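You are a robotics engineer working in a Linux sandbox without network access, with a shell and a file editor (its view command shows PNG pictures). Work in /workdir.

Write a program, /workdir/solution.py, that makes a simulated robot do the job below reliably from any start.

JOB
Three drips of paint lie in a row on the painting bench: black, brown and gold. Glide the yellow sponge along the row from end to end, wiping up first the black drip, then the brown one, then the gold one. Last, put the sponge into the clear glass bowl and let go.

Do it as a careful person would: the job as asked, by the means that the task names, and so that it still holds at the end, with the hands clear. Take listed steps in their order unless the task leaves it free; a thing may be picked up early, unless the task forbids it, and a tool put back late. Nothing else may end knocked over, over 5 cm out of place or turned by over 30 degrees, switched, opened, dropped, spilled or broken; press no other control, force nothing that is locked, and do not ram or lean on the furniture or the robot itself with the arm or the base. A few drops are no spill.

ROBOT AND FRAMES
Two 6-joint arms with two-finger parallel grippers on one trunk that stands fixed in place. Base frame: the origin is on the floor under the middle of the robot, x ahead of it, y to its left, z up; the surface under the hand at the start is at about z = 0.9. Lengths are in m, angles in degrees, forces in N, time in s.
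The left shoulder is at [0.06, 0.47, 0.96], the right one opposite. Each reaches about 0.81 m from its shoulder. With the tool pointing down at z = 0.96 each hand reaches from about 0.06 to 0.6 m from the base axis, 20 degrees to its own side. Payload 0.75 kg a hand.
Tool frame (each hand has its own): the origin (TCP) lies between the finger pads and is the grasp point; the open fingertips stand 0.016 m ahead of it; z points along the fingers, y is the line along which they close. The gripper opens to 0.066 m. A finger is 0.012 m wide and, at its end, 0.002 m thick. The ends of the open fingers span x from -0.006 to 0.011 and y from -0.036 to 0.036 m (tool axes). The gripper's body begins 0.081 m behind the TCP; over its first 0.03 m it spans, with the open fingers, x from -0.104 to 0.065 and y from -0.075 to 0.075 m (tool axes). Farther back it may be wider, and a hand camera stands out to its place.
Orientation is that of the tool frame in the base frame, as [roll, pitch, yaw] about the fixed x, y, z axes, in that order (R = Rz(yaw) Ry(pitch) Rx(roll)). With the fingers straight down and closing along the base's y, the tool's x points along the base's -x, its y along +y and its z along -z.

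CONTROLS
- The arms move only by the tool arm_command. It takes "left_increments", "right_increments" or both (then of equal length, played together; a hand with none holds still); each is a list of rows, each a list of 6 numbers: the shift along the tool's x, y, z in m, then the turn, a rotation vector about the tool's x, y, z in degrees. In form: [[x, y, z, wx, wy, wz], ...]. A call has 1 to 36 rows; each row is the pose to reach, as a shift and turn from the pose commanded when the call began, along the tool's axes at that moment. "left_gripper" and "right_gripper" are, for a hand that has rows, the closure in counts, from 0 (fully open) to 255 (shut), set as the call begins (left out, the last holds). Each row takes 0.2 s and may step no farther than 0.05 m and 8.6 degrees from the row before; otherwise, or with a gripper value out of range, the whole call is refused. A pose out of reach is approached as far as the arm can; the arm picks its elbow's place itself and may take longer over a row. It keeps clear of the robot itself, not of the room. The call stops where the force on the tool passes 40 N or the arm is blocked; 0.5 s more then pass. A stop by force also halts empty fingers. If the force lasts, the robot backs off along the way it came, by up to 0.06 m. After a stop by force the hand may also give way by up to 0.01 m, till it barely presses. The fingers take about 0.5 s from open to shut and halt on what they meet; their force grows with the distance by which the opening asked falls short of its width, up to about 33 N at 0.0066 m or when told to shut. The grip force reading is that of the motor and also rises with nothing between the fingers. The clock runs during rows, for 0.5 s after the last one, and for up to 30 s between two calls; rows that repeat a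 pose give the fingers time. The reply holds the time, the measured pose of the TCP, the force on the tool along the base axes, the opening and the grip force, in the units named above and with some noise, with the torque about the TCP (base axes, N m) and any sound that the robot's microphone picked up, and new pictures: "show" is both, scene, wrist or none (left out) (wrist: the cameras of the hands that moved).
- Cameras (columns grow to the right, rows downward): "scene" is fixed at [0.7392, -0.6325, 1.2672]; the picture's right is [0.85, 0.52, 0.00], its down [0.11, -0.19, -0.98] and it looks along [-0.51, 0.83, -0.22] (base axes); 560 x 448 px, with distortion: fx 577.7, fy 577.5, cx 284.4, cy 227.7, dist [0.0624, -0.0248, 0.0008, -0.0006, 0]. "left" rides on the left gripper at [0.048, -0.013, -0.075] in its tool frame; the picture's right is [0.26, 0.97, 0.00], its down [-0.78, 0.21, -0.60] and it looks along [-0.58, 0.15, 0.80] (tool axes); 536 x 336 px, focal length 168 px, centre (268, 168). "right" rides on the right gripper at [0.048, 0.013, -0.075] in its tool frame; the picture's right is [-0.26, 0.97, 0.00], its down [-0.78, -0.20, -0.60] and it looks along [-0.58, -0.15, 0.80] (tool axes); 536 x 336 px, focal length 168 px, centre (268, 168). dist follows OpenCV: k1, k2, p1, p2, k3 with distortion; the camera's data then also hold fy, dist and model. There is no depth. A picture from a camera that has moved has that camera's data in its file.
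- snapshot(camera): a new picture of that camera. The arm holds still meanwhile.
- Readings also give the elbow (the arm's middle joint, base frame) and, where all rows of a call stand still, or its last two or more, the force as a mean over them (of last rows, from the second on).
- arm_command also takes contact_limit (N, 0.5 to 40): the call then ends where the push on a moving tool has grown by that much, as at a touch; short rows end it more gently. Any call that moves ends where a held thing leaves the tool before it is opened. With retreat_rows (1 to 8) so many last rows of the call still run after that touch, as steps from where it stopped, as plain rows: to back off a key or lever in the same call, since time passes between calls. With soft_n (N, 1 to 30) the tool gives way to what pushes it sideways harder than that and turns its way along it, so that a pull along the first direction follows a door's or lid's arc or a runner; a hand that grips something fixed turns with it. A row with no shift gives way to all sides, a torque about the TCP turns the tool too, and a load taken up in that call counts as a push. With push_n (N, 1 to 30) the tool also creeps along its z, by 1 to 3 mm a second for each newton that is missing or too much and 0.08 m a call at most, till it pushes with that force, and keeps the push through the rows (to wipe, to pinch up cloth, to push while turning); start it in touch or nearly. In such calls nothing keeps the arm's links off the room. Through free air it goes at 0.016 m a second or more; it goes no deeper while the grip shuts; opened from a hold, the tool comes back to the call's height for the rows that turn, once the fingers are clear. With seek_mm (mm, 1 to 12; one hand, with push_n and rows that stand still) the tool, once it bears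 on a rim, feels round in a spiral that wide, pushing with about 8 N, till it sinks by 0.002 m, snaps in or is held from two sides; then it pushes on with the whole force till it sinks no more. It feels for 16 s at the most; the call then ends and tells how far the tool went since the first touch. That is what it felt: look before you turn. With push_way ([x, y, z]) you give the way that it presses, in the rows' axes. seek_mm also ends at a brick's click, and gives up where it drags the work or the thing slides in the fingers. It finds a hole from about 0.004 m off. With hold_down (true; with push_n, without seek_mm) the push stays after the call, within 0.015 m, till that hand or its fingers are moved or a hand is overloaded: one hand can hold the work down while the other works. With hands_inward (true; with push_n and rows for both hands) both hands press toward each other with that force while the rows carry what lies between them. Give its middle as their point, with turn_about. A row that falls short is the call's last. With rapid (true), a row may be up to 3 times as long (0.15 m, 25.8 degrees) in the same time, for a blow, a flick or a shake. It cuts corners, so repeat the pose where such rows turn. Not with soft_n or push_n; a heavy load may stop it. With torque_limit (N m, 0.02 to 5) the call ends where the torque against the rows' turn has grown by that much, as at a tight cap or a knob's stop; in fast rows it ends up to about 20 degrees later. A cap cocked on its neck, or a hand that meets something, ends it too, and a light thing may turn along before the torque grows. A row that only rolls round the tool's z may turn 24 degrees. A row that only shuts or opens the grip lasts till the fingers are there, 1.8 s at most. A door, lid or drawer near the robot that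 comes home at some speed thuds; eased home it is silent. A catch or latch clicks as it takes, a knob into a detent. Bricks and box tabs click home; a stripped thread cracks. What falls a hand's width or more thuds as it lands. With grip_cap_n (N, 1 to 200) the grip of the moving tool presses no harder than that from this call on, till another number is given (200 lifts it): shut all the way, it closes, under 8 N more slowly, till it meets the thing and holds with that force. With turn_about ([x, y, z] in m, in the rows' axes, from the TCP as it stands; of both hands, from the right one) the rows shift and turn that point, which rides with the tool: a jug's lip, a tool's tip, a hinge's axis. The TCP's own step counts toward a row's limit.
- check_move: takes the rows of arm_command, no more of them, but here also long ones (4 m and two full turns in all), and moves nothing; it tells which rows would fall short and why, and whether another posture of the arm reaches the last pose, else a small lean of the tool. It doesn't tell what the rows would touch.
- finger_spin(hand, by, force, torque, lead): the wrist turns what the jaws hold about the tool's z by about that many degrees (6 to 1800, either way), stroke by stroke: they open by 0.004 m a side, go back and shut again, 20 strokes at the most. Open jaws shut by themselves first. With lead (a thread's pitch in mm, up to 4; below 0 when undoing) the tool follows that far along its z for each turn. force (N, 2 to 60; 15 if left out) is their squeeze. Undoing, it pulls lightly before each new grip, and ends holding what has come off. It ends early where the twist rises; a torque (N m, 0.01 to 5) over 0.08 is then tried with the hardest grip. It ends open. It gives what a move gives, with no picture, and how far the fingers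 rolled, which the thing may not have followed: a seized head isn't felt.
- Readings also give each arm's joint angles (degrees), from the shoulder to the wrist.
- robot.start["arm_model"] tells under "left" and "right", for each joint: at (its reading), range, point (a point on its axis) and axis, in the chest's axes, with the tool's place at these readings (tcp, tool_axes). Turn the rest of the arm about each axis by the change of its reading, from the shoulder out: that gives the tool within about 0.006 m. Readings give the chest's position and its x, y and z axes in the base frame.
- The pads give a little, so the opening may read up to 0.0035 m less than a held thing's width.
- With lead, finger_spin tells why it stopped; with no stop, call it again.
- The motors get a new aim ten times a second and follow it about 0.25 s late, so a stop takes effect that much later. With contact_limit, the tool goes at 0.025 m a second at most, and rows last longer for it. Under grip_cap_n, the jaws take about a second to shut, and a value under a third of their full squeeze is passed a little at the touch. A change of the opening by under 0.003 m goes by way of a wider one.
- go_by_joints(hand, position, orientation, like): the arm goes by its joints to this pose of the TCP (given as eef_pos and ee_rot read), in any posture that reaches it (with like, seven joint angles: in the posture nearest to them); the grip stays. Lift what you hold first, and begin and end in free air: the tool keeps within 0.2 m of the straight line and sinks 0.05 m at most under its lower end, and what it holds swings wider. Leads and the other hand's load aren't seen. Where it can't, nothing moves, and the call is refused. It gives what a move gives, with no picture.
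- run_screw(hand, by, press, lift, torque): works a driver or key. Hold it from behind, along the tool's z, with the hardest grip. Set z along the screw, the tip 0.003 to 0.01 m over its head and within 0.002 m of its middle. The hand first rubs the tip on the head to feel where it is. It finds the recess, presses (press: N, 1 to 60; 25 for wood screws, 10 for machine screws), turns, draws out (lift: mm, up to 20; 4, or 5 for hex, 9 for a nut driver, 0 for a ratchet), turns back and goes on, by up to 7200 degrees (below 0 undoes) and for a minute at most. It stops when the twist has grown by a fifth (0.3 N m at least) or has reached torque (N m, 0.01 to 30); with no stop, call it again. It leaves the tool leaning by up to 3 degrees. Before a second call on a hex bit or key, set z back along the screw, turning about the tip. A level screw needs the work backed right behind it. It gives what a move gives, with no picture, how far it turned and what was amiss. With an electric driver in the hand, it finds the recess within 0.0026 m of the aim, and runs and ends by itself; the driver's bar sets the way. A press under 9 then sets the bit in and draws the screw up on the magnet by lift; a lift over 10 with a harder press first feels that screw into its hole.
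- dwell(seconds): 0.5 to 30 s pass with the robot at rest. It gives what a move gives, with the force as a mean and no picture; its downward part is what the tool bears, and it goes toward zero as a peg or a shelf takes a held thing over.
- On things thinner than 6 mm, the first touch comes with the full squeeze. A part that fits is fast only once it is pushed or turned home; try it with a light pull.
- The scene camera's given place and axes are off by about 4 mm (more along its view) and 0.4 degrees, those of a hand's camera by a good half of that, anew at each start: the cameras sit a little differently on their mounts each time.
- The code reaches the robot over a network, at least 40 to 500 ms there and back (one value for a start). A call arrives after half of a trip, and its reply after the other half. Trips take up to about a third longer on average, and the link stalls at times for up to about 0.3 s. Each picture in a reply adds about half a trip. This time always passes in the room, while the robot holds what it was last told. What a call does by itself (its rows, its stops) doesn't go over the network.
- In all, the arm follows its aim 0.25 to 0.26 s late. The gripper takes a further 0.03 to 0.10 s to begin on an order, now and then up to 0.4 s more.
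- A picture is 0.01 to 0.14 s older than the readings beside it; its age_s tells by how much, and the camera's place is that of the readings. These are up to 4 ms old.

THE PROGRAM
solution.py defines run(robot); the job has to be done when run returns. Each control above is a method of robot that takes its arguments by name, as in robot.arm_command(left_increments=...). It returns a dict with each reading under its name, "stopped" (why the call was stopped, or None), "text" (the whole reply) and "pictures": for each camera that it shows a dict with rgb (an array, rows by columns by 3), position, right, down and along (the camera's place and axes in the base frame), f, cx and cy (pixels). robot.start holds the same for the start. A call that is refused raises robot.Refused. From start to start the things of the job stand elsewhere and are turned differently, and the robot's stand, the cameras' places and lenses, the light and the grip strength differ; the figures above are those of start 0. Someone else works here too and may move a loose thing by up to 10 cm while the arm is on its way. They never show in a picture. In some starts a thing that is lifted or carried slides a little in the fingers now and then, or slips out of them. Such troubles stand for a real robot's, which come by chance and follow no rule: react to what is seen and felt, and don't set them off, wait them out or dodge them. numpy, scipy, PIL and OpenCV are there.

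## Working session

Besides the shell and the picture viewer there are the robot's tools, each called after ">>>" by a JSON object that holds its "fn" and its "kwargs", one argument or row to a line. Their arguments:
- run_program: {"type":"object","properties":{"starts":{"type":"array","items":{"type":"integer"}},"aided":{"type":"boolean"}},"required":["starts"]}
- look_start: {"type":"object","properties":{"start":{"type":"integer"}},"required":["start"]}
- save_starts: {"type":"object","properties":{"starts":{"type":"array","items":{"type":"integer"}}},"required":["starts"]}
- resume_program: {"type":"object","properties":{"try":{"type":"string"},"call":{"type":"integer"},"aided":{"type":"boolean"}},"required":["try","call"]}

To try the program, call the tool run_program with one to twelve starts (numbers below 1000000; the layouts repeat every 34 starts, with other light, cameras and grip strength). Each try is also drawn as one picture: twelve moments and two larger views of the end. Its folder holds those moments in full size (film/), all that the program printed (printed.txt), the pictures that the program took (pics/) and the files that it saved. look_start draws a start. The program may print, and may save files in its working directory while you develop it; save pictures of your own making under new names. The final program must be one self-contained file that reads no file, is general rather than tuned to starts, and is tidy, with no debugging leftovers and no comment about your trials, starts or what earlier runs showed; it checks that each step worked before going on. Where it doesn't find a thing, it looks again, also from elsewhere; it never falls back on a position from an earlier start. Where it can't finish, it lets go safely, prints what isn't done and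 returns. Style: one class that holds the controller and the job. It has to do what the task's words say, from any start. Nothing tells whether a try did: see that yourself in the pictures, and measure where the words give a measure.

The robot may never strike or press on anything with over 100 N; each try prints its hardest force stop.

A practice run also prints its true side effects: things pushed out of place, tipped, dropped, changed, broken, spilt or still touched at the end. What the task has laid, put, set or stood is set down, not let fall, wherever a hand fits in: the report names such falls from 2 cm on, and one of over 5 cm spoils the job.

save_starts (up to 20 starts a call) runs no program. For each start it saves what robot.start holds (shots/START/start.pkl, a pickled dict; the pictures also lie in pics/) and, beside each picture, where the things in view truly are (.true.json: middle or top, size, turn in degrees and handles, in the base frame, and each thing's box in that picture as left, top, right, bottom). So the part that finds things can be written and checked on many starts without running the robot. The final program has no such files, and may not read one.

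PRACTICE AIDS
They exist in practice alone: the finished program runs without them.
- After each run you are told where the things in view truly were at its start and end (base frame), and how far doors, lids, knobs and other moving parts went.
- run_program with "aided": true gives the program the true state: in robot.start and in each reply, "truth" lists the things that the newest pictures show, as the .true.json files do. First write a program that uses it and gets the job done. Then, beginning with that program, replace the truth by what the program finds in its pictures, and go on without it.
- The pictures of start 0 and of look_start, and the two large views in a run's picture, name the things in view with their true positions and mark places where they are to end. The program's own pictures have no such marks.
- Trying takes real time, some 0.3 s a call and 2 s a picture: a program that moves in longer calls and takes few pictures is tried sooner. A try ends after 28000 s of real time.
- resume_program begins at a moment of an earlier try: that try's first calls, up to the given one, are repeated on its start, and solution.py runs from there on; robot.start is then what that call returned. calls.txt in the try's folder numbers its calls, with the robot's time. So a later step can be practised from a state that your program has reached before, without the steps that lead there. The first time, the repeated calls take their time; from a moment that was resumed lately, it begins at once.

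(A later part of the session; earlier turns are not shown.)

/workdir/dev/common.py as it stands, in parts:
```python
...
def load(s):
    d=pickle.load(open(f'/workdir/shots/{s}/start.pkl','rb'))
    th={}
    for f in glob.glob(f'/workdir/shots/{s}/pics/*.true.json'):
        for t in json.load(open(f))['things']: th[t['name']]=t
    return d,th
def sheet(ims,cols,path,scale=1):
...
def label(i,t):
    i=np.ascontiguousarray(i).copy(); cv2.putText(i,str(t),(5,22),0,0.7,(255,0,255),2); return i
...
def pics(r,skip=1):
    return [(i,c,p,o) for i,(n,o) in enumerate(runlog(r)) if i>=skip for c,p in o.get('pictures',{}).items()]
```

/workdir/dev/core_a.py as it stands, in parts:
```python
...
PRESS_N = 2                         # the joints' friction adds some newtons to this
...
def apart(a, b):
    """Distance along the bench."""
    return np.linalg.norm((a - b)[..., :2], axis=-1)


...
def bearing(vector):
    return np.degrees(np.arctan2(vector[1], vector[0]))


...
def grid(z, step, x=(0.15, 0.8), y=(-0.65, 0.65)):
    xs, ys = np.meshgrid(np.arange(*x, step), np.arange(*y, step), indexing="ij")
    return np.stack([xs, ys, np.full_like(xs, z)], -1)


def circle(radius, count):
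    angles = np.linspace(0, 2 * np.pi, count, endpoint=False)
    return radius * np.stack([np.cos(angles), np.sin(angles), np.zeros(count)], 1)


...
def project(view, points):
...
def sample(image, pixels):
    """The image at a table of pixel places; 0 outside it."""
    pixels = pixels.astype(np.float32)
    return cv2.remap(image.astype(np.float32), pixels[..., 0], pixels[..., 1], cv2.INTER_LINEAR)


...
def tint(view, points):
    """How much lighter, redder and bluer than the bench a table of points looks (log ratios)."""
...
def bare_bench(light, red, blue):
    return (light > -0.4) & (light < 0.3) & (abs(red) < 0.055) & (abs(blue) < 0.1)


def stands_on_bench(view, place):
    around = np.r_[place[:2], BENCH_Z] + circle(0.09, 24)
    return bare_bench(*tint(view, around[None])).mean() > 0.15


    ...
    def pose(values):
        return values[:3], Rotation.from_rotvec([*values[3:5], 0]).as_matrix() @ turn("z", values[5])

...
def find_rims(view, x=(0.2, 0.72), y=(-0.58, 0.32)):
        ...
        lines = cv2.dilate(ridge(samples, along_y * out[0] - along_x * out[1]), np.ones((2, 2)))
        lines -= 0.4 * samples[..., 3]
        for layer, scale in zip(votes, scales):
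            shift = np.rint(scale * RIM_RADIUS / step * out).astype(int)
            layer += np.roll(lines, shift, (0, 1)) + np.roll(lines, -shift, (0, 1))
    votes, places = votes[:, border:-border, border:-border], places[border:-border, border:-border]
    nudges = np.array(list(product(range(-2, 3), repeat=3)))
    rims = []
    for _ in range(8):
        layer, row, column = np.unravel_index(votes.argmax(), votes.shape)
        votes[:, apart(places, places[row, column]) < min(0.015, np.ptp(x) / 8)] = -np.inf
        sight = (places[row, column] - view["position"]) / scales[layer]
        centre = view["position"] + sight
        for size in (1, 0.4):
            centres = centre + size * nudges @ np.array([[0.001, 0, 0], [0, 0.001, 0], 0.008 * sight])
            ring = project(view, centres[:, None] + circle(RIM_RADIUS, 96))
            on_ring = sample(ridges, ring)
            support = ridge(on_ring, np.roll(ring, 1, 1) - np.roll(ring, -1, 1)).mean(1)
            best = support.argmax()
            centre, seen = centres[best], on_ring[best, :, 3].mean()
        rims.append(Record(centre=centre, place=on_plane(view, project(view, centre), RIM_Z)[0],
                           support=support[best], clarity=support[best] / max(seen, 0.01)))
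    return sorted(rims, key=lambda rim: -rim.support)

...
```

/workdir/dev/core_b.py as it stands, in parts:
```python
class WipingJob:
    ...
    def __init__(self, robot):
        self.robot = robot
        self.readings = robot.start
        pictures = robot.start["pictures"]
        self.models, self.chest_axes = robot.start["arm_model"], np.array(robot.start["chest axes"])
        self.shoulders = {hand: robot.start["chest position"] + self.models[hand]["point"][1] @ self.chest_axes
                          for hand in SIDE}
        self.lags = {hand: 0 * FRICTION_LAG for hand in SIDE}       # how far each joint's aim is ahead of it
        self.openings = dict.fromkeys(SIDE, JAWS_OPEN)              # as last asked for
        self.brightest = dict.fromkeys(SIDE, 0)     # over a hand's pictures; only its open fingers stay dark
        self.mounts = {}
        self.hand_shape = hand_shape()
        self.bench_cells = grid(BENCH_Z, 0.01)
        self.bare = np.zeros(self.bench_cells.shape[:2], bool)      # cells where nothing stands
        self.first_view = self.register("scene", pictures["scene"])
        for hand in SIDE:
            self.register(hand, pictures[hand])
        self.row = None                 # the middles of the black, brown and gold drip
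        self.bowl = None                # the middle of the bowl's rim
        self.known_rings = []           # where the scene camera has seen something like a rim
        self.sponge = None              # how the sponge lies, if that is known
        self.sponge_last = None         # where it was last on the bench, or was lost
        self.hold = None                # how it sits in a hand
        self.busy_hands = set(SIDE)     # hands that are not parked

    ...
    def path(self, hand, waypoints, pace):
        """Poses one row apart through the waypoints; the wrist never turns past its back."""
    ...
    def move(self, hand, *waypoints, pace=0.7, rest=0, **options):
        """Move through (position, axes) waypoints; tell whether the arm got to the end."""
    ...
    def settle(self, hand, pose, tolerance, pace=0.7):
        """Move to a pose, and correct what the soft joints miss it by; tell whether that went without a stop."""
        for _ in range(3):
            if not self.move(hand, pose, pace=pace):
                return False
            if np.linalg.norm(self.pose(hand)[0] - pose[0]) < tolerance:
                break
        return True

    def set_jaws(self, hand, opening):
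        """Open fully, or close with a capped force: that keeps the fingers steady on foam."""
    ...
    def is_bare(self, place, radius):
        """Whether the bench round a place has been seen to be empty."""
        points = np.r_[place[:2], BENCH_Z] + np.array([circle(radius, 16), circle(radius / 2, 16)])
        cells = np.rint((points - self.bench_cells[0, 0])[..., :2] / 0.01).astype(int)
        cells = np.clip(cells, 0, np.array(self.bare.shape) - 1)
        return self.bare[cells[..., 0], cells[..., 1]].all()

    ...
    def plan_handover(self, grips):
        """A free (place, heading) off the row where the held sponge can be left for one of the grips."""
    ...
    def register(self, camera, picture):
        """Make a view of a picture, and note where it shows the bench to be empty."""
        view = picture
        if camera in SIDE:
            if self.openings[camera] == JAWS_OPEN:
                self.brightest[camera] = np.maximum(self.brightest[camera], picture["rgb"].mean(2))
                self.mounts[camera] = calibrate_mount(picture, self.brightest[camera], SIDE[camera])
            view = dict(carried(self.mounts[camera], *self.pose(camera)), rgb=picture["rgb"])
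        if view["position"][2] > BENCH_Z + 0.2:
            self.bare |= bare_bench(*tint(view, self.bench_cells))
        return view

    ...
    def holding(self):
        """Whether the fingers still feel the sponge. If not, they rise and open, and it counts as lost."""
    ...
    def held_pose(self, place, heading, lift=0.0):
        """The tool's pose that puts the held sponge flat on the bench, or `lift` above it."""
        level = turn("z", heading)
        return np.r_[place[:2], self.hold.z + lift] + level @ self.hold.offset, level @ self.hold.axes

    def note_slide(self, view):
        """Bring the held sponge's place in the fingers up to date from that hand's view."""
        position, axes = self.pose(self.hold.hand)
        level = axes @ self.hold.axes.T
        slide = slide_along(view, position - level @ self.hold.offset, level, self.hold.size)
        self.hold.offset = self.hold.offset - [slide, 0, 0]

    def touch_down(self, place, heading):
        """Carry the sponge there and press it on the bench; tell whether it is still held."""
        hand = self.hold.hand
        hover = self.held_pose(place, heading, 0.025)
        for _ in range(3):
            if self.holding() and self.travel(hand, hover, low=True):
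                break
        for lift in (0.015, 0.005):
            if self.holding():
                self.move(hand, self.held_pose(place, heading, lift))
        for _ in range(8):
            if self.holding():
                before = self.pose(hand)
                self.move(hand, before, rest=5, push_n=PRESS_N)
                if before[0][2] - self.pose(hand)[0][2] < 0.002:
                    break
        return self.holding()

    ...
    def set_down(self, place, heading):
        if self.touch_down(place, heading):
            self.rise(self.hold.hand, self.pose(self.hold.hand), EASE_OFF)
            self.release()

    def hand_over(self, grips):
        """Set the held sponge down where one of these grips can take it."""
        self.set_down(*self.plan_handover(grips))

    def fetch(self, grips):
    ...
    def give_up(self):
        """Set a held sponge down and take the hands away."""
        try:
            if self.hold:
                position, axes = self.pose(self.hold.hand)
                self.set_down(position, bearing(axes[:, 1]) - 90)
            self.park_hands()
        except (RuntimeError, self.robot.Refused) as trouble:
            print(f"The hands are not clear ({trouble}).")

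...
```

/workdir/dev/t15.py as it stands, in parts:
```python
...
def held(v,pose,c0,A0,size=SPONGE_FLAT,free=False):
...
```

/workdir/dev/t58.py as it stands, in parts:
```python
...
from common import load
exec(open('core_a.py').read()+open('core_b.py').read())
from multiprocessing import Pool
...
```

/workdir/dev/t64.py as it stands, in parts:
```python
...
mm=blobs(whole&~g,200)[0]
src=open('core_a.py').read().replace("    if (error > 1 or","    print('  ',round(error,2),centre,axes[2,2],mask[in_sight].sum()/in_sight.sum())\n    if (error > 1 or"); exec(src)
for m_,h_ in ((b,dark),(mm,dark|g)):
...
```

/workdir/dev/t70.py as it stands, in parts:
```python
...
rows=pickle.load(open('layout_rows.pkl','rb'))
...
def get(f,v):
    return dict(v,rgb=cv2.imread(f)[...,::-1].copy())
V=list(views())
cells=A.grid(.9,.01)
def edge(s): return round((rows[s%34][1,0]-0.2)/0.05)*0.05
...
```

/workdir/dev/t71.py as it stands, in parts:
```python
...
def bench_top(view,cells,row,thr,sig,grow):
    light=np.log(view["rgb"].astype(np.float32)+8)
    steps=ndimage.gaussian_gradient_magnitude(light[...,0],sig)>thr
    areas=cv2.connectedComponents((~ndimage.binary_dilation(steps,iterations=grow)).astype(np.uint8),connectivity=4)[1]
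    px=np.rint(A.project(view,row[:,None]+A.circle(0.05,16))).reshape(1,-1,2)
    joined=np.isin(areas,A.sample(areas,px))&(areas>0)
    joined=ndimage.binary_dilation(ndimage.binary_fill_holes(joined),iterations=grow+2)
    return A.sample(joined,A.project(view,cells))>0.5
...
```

View /workdir/out/a.png

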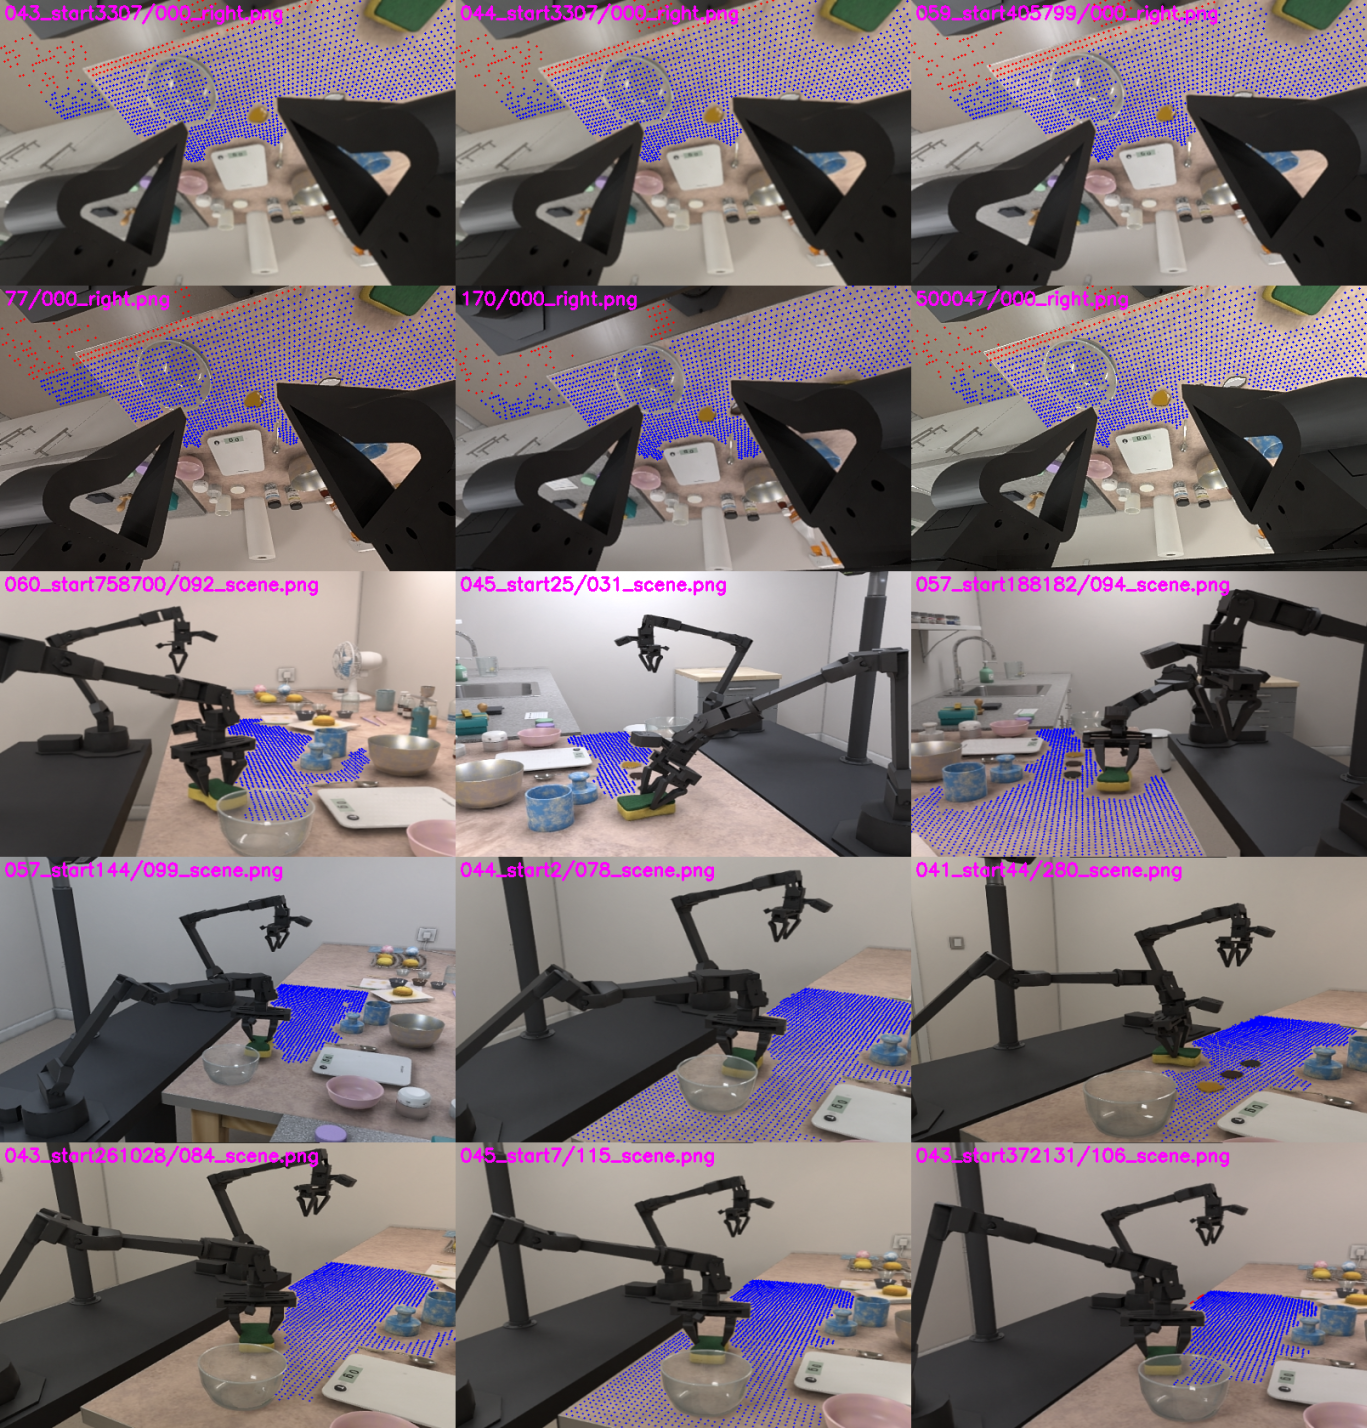

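```bash
cd /workdir/dev; python3 - <<'EOF'
a=open('core_a.py').read()
old='''def stands_on_bench(view, place):'''
new='''def bench_top(view, cells, row):
    """Which cells show bare bench. The floor may look much the same, but an edge parts it from the row."""
    edges = ndimage.gaussian_gradient_magnitude(np.log(view["rgb"][..., 0] + 8.0), 1.5) > 0.015
    areas = ndimage.label(ndimage.binary_erosion(~edges, iterations=2, border_value=1))[0]
    around = row[:, None] + circle(0.05, 16)
    met = sample(areas, np.rint(project(view, around)))[bare_bench(*tint(view, around))]
    top = ndimage.binary_dilation(ndimage.binary_fill_holes(np.isin(areas, met[met > 0])), iterations=4)
    bare = (sample(top, project(view, cells)) > 0.5) & bare_bench(*tint(view, cells))
    # A hand's place is uncertain, so the fringe of what it sees doesn't count.
    return bare & ndimage.binary_erosion(ndimage.binary_closing(bare), iterations=2) if "on_hand" in view else bare


def stands_on_bench(view, place):'''
assert a.count(old)==1
open('core_a.py','w').write(a.replace(old,new))
EOF
cat > t73.py <<'EOF'
from t70 import *
import collections
out=[]; U=collections.defaultdict(lambda:np.zeros(cells.shape[:2],bool))
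for s,f,v in V:
    v=get(f,v); e=edge(s); r=rows[s%34]; b=A.bench_top(v,cells,r)
    out.append(('on_hand' in v,(b&(cells[...,0]<e-0.015)).sum(),(b&(cells[...,0]<e-0.035)).sum()))
    if '/000_' in f and 'shots' in f: U[s]|=b
o=np.array(out); pickle.dump((o,dict(U)),open('t73.pkl','wb'))
for h in (0,1):
    for k in (1,2): print(h,k,[(t,int((o[o[:,0]==h,k]>t).sum())) for t in (-1,0,20,100)])
for i in np.argsort(-o[:,2])[:6]: print(V[i][1],o[i])
def is_bare(b,place,radius):
    points = np.r_[place[:2], .9] + np.array([A.circle(radius, 16), A.circle(radius / 2, 16)])
    c = np.clip(np.rint((points - cells[0, 0])[..., :2] / 0.01).astype(int),0,np.array(b.shape)-1)
    return b[c[...,0],c[...,1]].all()
res={}
for s,b in U.items():
    r=rows[s%34]; P=[p for p in A.grid(.9,.025,(.25,.6),(-.35,.35)).reshape(-1,3) if A.apart(np.linspace(r[0],r[2],7),p).min()>.105 and p[0]<r[1,0]]
    res[s]=[ (sum(abs(p[1])<0.13 for p in Q), round(float(min([p[0]-edge(s) for p in Q] or [9])),3)) for Q in ([p for p in P if is_bare(b,p,room)] for room in (.08,.06,.04))]
for k in range(3):
    print(k,'none',[s for s in res if res[s][k][0]==0][:40] if k else sum(res[s][k][0]==0 for s in res),'nearest to edge',sorted(collections.Counter(res[s][k][1] for s in res).items()))
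EOF
time python3 t73.py
```

```text
0 1 [(-1, 717), (0, 15), (20, 0), (100, 0)]
0 2 [(-1, 717), (0, 0), (20, 0), (100, 0)]
1 1 [(-1, 1167), (0, 47), (20, 7), (100, 0)]
1 2 [(-1, 1167), (0, 8), (20, 0), (100, 0)]
/workdir/runs/059_start405799/pics/000_right.png [ 1 18  4]
/workdir/runs/059_start465648/pics/000_right.png [1 7 3]
/workdir/runs/044_start3307/pics/000_right.png [1 5 3]
/workdir/runs/043_start3307/pics/000_right.png [1 5 3]
/workdir/shots/500002/pics/000_right.png [1 3 2]
/workdir/shots/500047/pics/000_right.png [1 1 1]
0 none 59 nearest to edge [(0.075, 98), (0.1, 120), (0.125, 3), (0.15, 1), (0.175, 4), (9.0, 16)]
1 none [44] nearest to edge [(0.05, 21), (0.075, 221)]
2 none [] nearest to edge [(0.025, 24), (0.05, 203), (0.075, 15)]
real	1m55.364s
user	1m40.103s
sys	0m14.789s
```

```bash
cd /workdir/dev; python3 - <<'EOF'
b=open('core_b.py').read()
def rep(old,new):
    global b
    assert b.count(old)==1,(b.count(old),old)
    b=b.replace(old,new)
rep('''        self.first_view = self.register("scene"''','''        self.overviews = []             # views from on high that are not entered in those cells yet
        self.first_view = self.register("scene"''')
rep('''        """Whether the bench round a place has been seen to be empty."""
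''','''        """Whether the bench round a place has been seen to be empty."""
        while self.overviews:
            self.bare |= bench_top(self.overviews.pop(), self.bench_cells, self.row)
''')
rep('''"""Make a view of a picture, and note where it shows the bench to be empty."""''','''"""Make a view of a picture, and keep it if it can show where the bench is empty."""''')
rep('''            self.bare |= bare_bench(*tint(view, self.bench_cells))
''','''            self.overviews.append(view)
''')
rep('''"""Carry the sponge there and press it on the bench; tell whether it is still held."""''','''"""Carry the sponge there and press it down; tell whether the bench bears it and it is still held."""''')
rep('''        for _ in range(8):
            if self.holding():
                before = self.pose(hand)
                self.move(hand, before, rest=5, push_n=PRESS_N)
                if before[0][2] - self.pose(hand)[0][2] < 0.002:
                    break
        return self.holding()
''','''        while self.holding():
            before = self.pose(hand)
            if before[0][2] < self.held_pose(place, heading, -0.035)[0][2]:
                self.move(hand, hover)
                break
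            self.move(hand, before, rest=5, push_n=PRESS_N)
            if before[0][2] - self.pose(hand)[0][2] < 0.002:
                return self.holding()
        return False
''')
rep('''        self.set_down(*self.plan_handover(grips))
''','''        for _ in range(3):
            place, heading = self.plan_handover(grips)
            self.set_down(place, heading)
            if not self.holding():
                return
            self.bare &= self.bench_cells[..., 0] > place[0] + 0.03     # the bench must begin farther out
        raise RuntimeError("the sponge found no rest on the bench")
''')
rep('''                position, axes = self.pose(self.hold.hand)
                self.set_down(position, bearing(axes[:, 1]) - 90)
''','''                self.set_down(self.sponge_last, bearing(self.pose(self.hold.hand)[1][:, 1]) - 90)
''')
rep('''"""Set a held sponge down and take the hands away."""''','''"""Set a held sponge down where it last lay, and take the hands away."""''')
open('core_b.py','w').write(b)
EOF
cat > exp_floor.py <<'EOF'

def bench_top(view, cells, row):
    return bare_bench(*tint(view, cells))
EOF
cat core_a.py core_b.py dbg.py exp_floor.py > ../solution.py; python3 -m pyflakes ../solution.py 2>&1 | head; python3 -c "import ast;ast.parse(open('/workdir/solution.py').read())"
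```

```text
python3.13: No module named pyflakes
```

>>> {"fn": "run_program", "kwargs": {
  "starts": [675313],
  "aided": true
}}

```text
start 675313: the program ran to its end; ended at 170 s after 114 calls; force stops 0; side effects: none; picture: runs/062_start675313/film.png
truly, at the start (base frame, m): sponge middle [0.589, 0.321, 0.916]; glass test bowl middle [0.471, -0.233, 0.94], turned -39.0 degrees
truly, at the end (base frame, m): sponge middle [0.471, -0.233, 0.941]; glass test bowl middle [0.471, -0.233, 0.94], turned -39.0 degrees
truly, parts that move: kitchen scale tare button slides from 0 (shut) to 2 (open) mm: -0 at the start, -0 to -0 on the way, -0 at the end; turntable plate turns from 0 (shut) to 360 (open) degrees: 0 at the start, 0 to 0 on the way, 0 at the end; dial turns from 0 (shut) to 355 (open) degrees: 0 at the start, 0 to 0 on the way, 0 at the end
```

```bash
cd /workdir/dev; python3 t41.py 62; ./tr 62 675313 36 62; cat core_a.py core_b.py dbg.py > ../solution.py; python3 - <<'EOF'
import random
random.seed(61)
used=set()
# untried numbers, with extra weight on the layouts whose bench stands farthest off
print([random.randrange(300,29000)*34+l for l in (5,5,5,5,7,7,2,4,10,15,16,17,19,23,26,28,5,7,23,28)])
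EOF
```

```text
675313:o l45_G-28^^+C r0B+oI
36 . l 20 P [0.5548,-0.0257,0.9213] [-173.3,49.5,139.0] F [-17.0,20.7,6.9] 0.0507 4.9 [0.553,-0.04,0.915]
37 . l 1 P [0.5551,-0.0379,0.9211] [-173.5,49.5,139.0] F [-17.5,22.7,5.9] 0.0507 5.7 [0.553,-0.052,0.915]
38 . l 1 P [0.5524,-0.0382,0.9203] [-173.4,48.6,138.7] F [-2.4,10.4,4.0] 0.0506 5.4 [0.552,-0.053,0.915]
38 glide () -> True 
38 plan_handover (((right,0),(right,10),(right,20))) -> ([0.275 0.1 0.9 ],-96.260) 
39 . l 5 [0.5179,-0.0293,1.0221] [-172.4,45.2,138.1] F [0.1,1.6,-9.8] 0.0506 5.1 [0.519,-0.044,1.009]
39 miss [-10. -15. -32.]
40 . l 2 [0.529,-0.014,1.0547] [-173.3,48.8,138.6] F [25.4,-25.4,6.7] 0.0506 4.4 [0.53,-0.029,1.043]
41 . l 9 [0.2775,0.1098,1.0626] [-173.8,49.1,88.7] F [11.6,-12.4,0.9] 0.0506 4.4 [0.272,0.099,1.041]
41 miss [-1. -1. 9.]
42 . l 5 [0.2775,0.1117,0.9625] [-173.5,48.6,88.5] F [1.8,-0.8,6.6] 0.0506 4.6 [0.269,0.103,0.941]
43 . l 1 [0.279,0.11,0.9485] [-172.1,48.6,90.3] F [2.5,-1.8,6.8] 0.0506 5.0 [0.27,0.101,0.927]
44 . l 1 [0.279,0.1099,0.9403] [-172.1,48.4,90.0] F [2.6,-1.0,6.7] 0.0506 4.5 [0.269,0.101,0.919]
45 . l 6 P [0.2795,0.1098,0.9338] [-172.1,48.3,89.9] F [2.0,0.2,5.8] 0.0506 4.6 [0.269,0.101,0.913]
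46 . l 6 P [0.2796,0.1095,0.9284] [-172.3,48.4,89.7] F [1.7,-1.9,7.6] 0.0506 4.5 [0.269,0.101,0.907]
47 . l 6 P [0.279,0.1099,0.9207] [-172.2,48.4,89.8] F [3.0,-2.2,7.4] 0.0506 4.8 [0.268,0.101,0.9]
48 . l 6 P [0.279,0.1098,0.9127] [-172.2,48.4,89.8] F [3.0,-1.5,6.7] 0.0506 4.4 [0.268,0.101,0.892]
49 . l 6 P [0.2794,0.1096,0.9055] [-172.2,48.4,89.7] F [3.1,-1.9,7.3] 0.0506 4.9 [0.268,0.101,0.885]
50 . l 6 P [0.28,0.109,0.8984] [-172.2,48.4,89.8] F [3.2,-1.4,7.4] 0.0506 4.6 [0.268,0.101,0.877]
51 . l 2 [0.2779,0.1106,0.9556] [-171.4,48.2,90.4] F [-0.4,-0.2,-10.4] 0.0506 4.7 [0.269,0.102,0.934]
51 touch_down ([0.275 0.1 0.9 ],-96.260) -> False 
51 plan_handover (((right,0),(right,10),(right,20))) -> ([0.4 -0.1 0.9],-71.033) 
52 . l 3 [0.278,0.1111,1.0538] [-171.5,48.3,90.3] F [0.3,-1.5,-8.2] 0.0506 4.1 [0.272,0.101,1.032]
53 . l 7 [0.4011,-0.0884,1.0552] [-173.0,47.8,114.5] F [-14.8,21.9,-7.0] 0.0506 4.3 [0.399,-0.104,1.04]
54 . l 4 [0.3988,-0.092,0.9636] [-173.2,48.8,114.2] F [3.6,-4.0,6.7] 0.0506 4.9 [0.394,-0.107,0.949]
55 . l 1 [0.3959,-0.0914,0.9499] [-172.1,48.5,114.8] F [1.7,-4.4,5.5] 0.0506 4.5 [0.391,-0.107,0.935]
56 . l 1 [0.4,-0.088,0.9392] [-172.4,48.5,115.1] F [2.3,-4.3,6.0] 0.0506 4.4 [0.395,-0.104,0.924]
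57 . l 6 P [0.4006,-0.0884,0.9353] [-172.4,48.6,115.3] F [2.2,-4.2,5.5] 0.0506 4.2 [0.395,-0.104,0.92]
58 . l 6 P [0.4008,-0.0887,0.9307] [-172.5,48.8,115.2] F [2.3,-3.7,7.1] 0.0507 5.2 [0.395,-0.104,0.916]
59 . l 6 P [0.401,-0.0887,0.9296] [-172.4,48.8,115.2] F [0.8,-0.5,7.3] 0.0507 5.5 [0.395,-0.104,0.916]
59 touch_down ([0.4 -0.1 0.9],-71.033) -> True 
60 . l 1 [0.3999,-0.089,0.9342] [-171.4,47.7,115.9] F [-4.8,6.7,-8.0] 0.0506 5.3 [0.394,-0.104,0.919]
60 miss [-1. -0. -10.]
61 . l 1 [0.4029,-0.0876,0.9385] [-173.3,48.3,114.6] F [16.7,-21.3,-2.8] 0.0506 4.4 [0.398,-0.103,0.923]
62 . l 1 [0.4003,-0.0877,0.9404] [-172.3,48.2,115.2] F [7.7,-10.2,-6.7] 0.0506 4.7 [0.395,-0.103,0.925]
[561107, 212641, 630399, 251707, 912329, 367377, 336976, 367782, 905906, 782457, 41088, 551837, 408427, 410573, 82748, 461986, 524149, 377611, 196917, 383038]
```

>>> {"fn": "run_program", "kwargs": {
  "starts": [675313,561107,212641,912329,336976,905906,410573,82748,131,44,21,14],
  "aided": true
}}

```text
start 675313: the program ran to its end; ended at 94 s after 60 calls; force stops 0; side effects: none; picture: runs/063_start675313/film.png
truly, at the start (base frame, m): sponge middle [0.589, 0.321, 0.916]; glass test bowl middle [0.471, -0.233, 0.94], turned -39.0 degrees
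truly, at the end (base frame, m): sponge middle [0.547, -0.062, 0.916]; glass test bowl middle [0.471, -0.233, 0.94], turned -39.0 degrees
truly, parts that move: kitchen scale tare button slides from 0 (shut) to 2 (open) mm: -0 at the start, -0 to -0 on the way, -0 at the end; turntable plate turns from 0 (shut) to 360 (open) degrees: 0 at the start, 0 to 0 on the way, 0 at the end; dial turns from 0 (shut) to 355 (open) degrees: 0 at the start, 0 to 0 on the way, 0 at the end
Not done: wiping up the drips and putting the sponge into the bowl (there is no free place to hand the sponge over).

start 561107: the program ran to its end; ended at 120 s after 108 calls; force stops 0; side effects: none; picture: runs/063_start561107/film.png
truly, at the start (base frame, m): sponge middle [0.589, 0.321, 0.916]; glass test bowl middle [0.471, -0.233, 0.94], turned -39.0 degrees
truly, at the end (base frame, m): sponge middle [0.471, -0.233, 0.941]; glass test bowl middle [0.471, -0.233, 0.94], turned -39.0 degrees
truly, parts that move: kitchen scale tare button slides from 0 (shut) to 2 (open) mm: -0 at the start, -0 to -0 on the way, -0 at the end; turntable plate turns from 0 (shut) to 360 (open) degrees: 0 at the start, 0 to 0 on the way, 0 at the end; dial turns from 0 (shut) to 355 (open) degrees: 0 at the start, 0 to 0 on the way, 0 at the end

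start 212641: the program ran to its end; ended at 157 s after 132 calls; force stops 0; side effects: none; picture: runs/063_start212641/film.png
truly, at the start (base frame, m): sponge middle [0.589, 0.321, 0.916]; glass test bowl middle [0.471, -0.233, 0.94], turned -39.0 degrees
truly, at the end (base frame, m): sponge middle [0.471, -0.233, 0.942]; glass test bowl middle [0.471, -0.233, 0.94], turned -39.0 degrees
truly, parts that move: kitchen scale tare button slides from 0 (shut) to 2 (open) mm: -0 at the start, -0 to -0 on the way, -0 at the end; turntable plate turns from 0 (shut) to 360 (open) degrees: 0 at the start, 0 to 0 on the way, 0 at the end; dial turns from 0 (shut) to 355 (open) degrees: 0 at the start, 0 to 0 on the way, 0 at the end

start 912329: the program ran to its end; ended at 135 s after 104 calls; force stops 0; side effects: none; picture: runs/063_start912329/film.png
truly, at the start (base frame, m): sponge middle [0.526, 0.282, 0.916]; glass test bowl middle [0.479, -0.341, 0.94], turned 160.0 degrees; kitchen scale tare button middle [0.614, -0.225, 0.919], slid to -0.0 (shut 0.0, open 0.002); mint green paintbrush middle [0.637, 0.605, 0.904], turned -12.0 degrees
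truly, at the end (base frame, m): sponge middle [0.479, -0.341, 0.941]; glass test bowl middle [0.479, -0.341, 0.94], turned 160.0 degrees; mint green paintbrush middle [0.637, 0.605, 0.904], turned -12.0 degrees
truly, parts that move: kitchen scale tare button slides from 0 (shut) to 2 (open) mm: -0 at the start, -0 to -0 on the way, -0 at the end; turntable plate turns from 0 (shut) to 360 (open) degrees: 0 at the start, 0 to 0 on the way, 0 at the end; dial turns from 0 (shut) to 355 (open) degrees: 0 at the start, 0 to 0 on the way, 0 at the end

start 336976: the program ran to its end; ended at 151 s after 100 calls; force stops 0; side effects: none; picture: runs/063_start336976/film.png
truly, at the start (base frame, m): sponge middle [0.49, 0.38, 0.916]; glass test bowl middle [0.43, -0.193, 0.94], turned 24.0 degrees; blue mould plunger middle [0.64, 0.155, 0.932], turned -90.0 degrees; shower steamer middle [0.68, -0.475, 0.921], turned -90.0 degrees
truly, at the end (base frame, m): sponge middle [0.431, -0.194, 0.941]; glass test bowl middle [0.43, -0.193, 0.94], turned 24.0 degrees
truly, parts that move: kitchen scale tare button slides from 0 (shut) to 2 (open) mm: -0 at the start, -0 to -0 on the way, -0 at the end; turntable plate turns from 0 (shut) to 360 (open) degrees: 0 at the start, 0 to 0 on the way, 0 at the end; dial turns from 0 (shut) to 355 (open) degrees: 0 at the start, 0 to 0 on the way, 0 at the end

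start 905906: the program ran to its end; ended at 132 s after 105 calls; force stops 0; side effects: none; picture: runs/063_start905906/film.png
truly, at the start (base frame, m): sponge middle [0.375, 0.096, 0.916]; glass test bowl middle [0.487, -0.303, 0.94], turned -101.0 degrees; kitchen scale tare button middle [0.614, -0.225, 0.919], slid to -0.0 (shut 0.0, open 0.002); mint green paintbrush middle [0.637, 0.605, 0.904], turned -12.0 degrees
truly, at the end (base frame, m): sponge middle [0.487, -0.303, 0.941]; glass test bowl middle [0.487, -0.303, 0.94], turned -101.0 degrees
truly, parts that move: kitchen scale tare button slides from 0 (shut) to 2 (open) mm: -0 at the start, -0 to -0 on the way, -0 at the end; dial turns from 0 (shut) to 355 (open) degrees: 0 at the start, 0 to 0 on the way, 0 at the end

start 410573: the program ran to its end; ended at 122 s after 103 calls; force stops 0; side effects: none; picture: runs/063_start410573/film.png
truly, at the start (base frame, m): sponge middle [0.469, 0.351, 0.916]; glass test bowl middle [0.495, -0.31, 0.94], turned 83.0 degrees; kitchen scale tare button middle [0.614, -0.175, 0.919], slid to -0.0 (shut 0.0, open 0.002); blue mould plunger middle [0.64, 0.155, 0.932], turned -90.0 degrees
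truly, at the end (base frame, m): sponge middle [0.495, -0.31, 0.941]; glass test bowl middle [0.495, -0.31, 0.94], turned 82.0 degrees
truly, parts that move: kitchen scale tare button slides from 0 (shut) to 2 (open) mm: -0 at the start, -0 to -0 on the way, -0 at the end; turntable plate turns from 0 (shut) to 360 (open) degrees: 0 at the start, 0 to 0 on the way, 0 at the end; dial turns from 0 (shut) to 355 (open) degrees: 0 at the start, 0 to 0 on the way, 0 at the end

start 82748: the program ran to its end; ended at 194 s after 157 calls; force stops 0; side effects: none; picture: runs/063_start82748/film.png
truly, at the start (base frame, m): sponge middle [0.537, 0.265, 0.916]; glass test bowl middle [0.449, -0.395, 0.94], turned 83.0 degrees; kitchen scale tare button middle [0.614, -0.275, 0.919], slid to -0.0 (shut 0.0, open 0.002); blue mould plunger middle [0.64, 0.055, 0.932], turned -90.0 degrees
truly, at the end (base frame, m): sponge middle [0.451, -0.399, 0.94]; glass test bowl middle [0.449, -0.395, 0.94], turned 83.0 degrees; kitchen scale tare button middle [0.614, -0.275, 0.919], slid to -0.0 (shut 0.0, open 0.002)
truly, parts that move: kitchen scale tare button slides from 0 (shut) to 2 (open) mm: -0 at the start, -0 to -0 on the way, -0 at the end; turntable plate turns from 0 (shut) to 360 (open) degrees: 0 at the start, 0 to 0 on the way, 0 at the end; airbrush power button slides from 0 (shut) to 2 (open) mm: -0 at the start, -0 to -0 on the way, -0 at the end; dial turns from 0 (shut) to 355 (open) degrees: 0 at the start, 0 to 0 on the way, 0 at the end

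start 131: the program ran to its end; ended at 198 s after 135 calls; force stops 0; side effects: none; picture: runs/063_start131/film.png
truly, at the start (base frame, m): sponge middle [0.331, 0.168, 0.916]; glass test bowl middle [0.304, -0.222, 0.94], turned 6.0 degrees; blue mould plunger middle [0.59, 0.105, 0.932], turned -90.0 degrees
truly, at the end (base frame, m): sponge middle [0.305, -0.219, 0.94]; glass test bowl middle [0.304, -0.222, 0.94], turned 6.0 degrees; shower steamer middle [0.63, -0.525, 0.921], turned -90.0 degrees; shower steamer middle [0.63, -0.6, 0.921], turned -90.0 degrees; pink weighing bowl middle [0.65, -0.355, 0.926], turned -90.0 degrees
truly, parts that move: kitchen scale tare button slides from 0 (shut) to 2 (open) mm: -0 at the start, -0 to -0 on the way, -0 at the end; dial turns from 0 (shut) to 355 (open) degrees: 0 at the start, 0 to 0 on the way, 0 at the end

start 44: the program ran to its end; ended at 144 s after 110 calls; force stops 0; side effects: none; picture: runs/063_start44/film.png
truly, at the start (base frame, m): sponge middle [0.375, 0.096, 0.916]; glass test bowl middle [0.487, -0.303, 0.94], turned -101.0 degrees; blue mould plunger middle [0.64, 0.105, 0.932], turned -90.0 degrees; kitchen scale tare button middle [0.614, -0.225, 0.919], slid to -0.0 (shut 0.0, open 0.002)
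truly, at the end (base frame, m): sponge middle [0.486, -0.303, 0.94]; glass test bowl middle [0.487, -0.303, 0.94], turned -101.0 degrees; mint green paintbrush middle [0.637, 0.605, 0.904], turned -12.0 degrees
truly, parts that move: kitchen scale tare button slides from 0 (shut) to 2 (open) mm: -0 at the start, -0 to -0 on the way, -0 at the end; turntable plate turns from 0 (shut) to 360 (open) degrees: 0 at the start, 0 to 0 on the way, 0 at the end; dial turns from 0 (shut) to 355 (open) degrees: 0 at the start, 0 to 0 on the way, 0 at the end

start 21: the program ran to its end; ended at 188 s after 122 calls; force stops 0; side effects: none; picture: runs/063_start21/film.png
truly, at the start (base frame, m): sponge middle [0.29, 0.205, 0.916]; glass test bowl middle [0.387, -0.269, 0.94], turned 26.0 degrees; blue mould plunger middle [0.59, 0.105, 0.932], turned -90.0 degrees; kitchen scale tare button middle [0.564, -0.225, 0.919], slid to -0.0 (shut 0.0, open 0.002); teaspoon middle [0.605, -0.035, 0.907], turned -6.0 degrees
truly, at the end (base frame, m): sponge middle [0.389, -0.271, 0.94]; glass test bowl middle [0.387, -0.269, 0.94], turned 26.0 degrees; shower steamer middle [0.63, -0.525, 0.921], turned -90.0 degrees; shower steamer middle [0.63, -0.6, 0.921], turned -90.0 degrees; pink weighing bowl middle [0.65, -0.355, 0.926], turned -90.0 degrees
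truly, parts that move: kitchen scale tare button slides from 0 (shut) to 2 (open) mm: -0 at the start, -0 to -0 on the way, -0 at the end; dial turns from 0 (shut) to 355 (open) degrees: 0 at the start, 0 to 0 on the way, 0 at the end

start 14: the program ran to its end; ended at 165 s after 109 calls; force stops 0; side effects: none; picture: runs/063_start14/film.png
truly, at the start (base frame, m): sponge middle [0.321, 0.199, 0.916]; glass test bowl middle [0.388, -0.218, 0.94], turned 15.0 degrees; kitchen scale tare button middle [0.564, -0.175, 0.919], slid to -0.0 (shut 0.0, open 0.002); blue mould plunger middle [0.59, 0.155, 0.932], turned -90.0 degrees; teaspoon middle [0.605, 0.015, 0.907], turned -6.0 degrees
truly, at the end (base frame, m): sponge middle [0.388, -0.218, 0.941]; glass test bowl middle [0.388, -0.218, 0.94], turned 15.0 degrees; shower steamer middle [0.63, -0.475, 0.921], turned -90.0 degrees; shower steamer middle [0.63, -0.55, 0.921], turned -90.0 degrees
truly, parts that move: kitchen scale tare button slides from 0 (shut) to 2 (open) mm: -0 at the start, -0 to -0 on the way, -0 at the end; dial turns from 0 (shut) to 355 (open) degrees: 0 at the start, 0 to 0 on the way, 0 at the end
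```

```bash
cd /workdir/dev; python3 t41.py 63; grep -h plan_handover ../runs/063_*/trace.txt | sed 's/.*->//' | tr -d '\n'; cat core_a.py core_b.py > /tmp/sol.py; cat > t74.py <<'EOF'
import sys; sys.path.insert(0,'/tmp')
import sol as A, numpy as np, cv2, pickle
from common import *
rows=pickle.load(open('layout_rows.pkl','rb'))
r=sys.argv[1]; s=int(r.split('/')[1]); cells=A.grid(.9,.01); ims=[]; U=np.zeros(cells.shape[:2],bool)
for i,c,p,o in pics(r,0):
    v=dict(p)
    if c!='scene': v['on_hand']=True
    if v['position'][2]<1.1: continue
    b=A.bench_top(v,cells,rows[s%34]); U|=b
    im=v['rgb'].copy()
    for u in A.project(v,cells)[b]: cv2.circle(im,tuple(int(x) for x in u),1,(0,0,255),-1)
    ims.append(label(cv2.resize(im,(536,336)),f'{i} {c}'))
    if len(ims)==5: break
m=cv2.resize(U[::-1,::-1].astype(np.uint8)*255,None,fx=4,fy=4,interpolation=0)
sheet(ims+[m],3,'/workdir/out/a.png',0.85)
EOF
python3 t74.py 63/675313
```

```text
131:ooooooo l45^G-23_+oC r0B0+oI
14:ooo l40^G-25^+C r0B+oI
21:o l45^G-19^0+oC r0B0+oI
212641:oo l45^G-34_0000+C r0B+oI
336976:o l40_G-17^+C r0B+oI
410573:o l40_G-23_+C r0B+oI
44:o l50^G-21_0+C r0B+oI
561107:o l45^G-31_0+C r0B+oI
675313:o l45^G-31_+
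82748:o l0^+ r50_G-29^0+C r0B0+oI
905906:o l45^G-24_+C r0B+oI
912329:o l50^G-26_+C r0B+oI
 ([ 0.325 -0.075  0.9  ],-56.798)  ([ 0.325 -0.1    0.9  ],-47.369)  ([ 0.325 -0.15   0.9  ],-57.226)  ([ 0.425 -0.075  0.9  ],-72.166)  ([ 0.4  -0.05  0.9 ],-83.162)  ([ 0.4   -0.075  0.9  ],-50.506)  ([ 0.4  -0.15  0.9 ],-61.242)  ([ 0.425 -0.075  0.9  ],-71.196)  ([0.425 0.15  0.9  ],-122.809)  ([ 0.4   -0.175  0.9  ],-8.381)  ([ 0.4   -0.125  0.9  ],-52.512)  ([ 0.4  -0.15  0.9 ],-61.568) 
```

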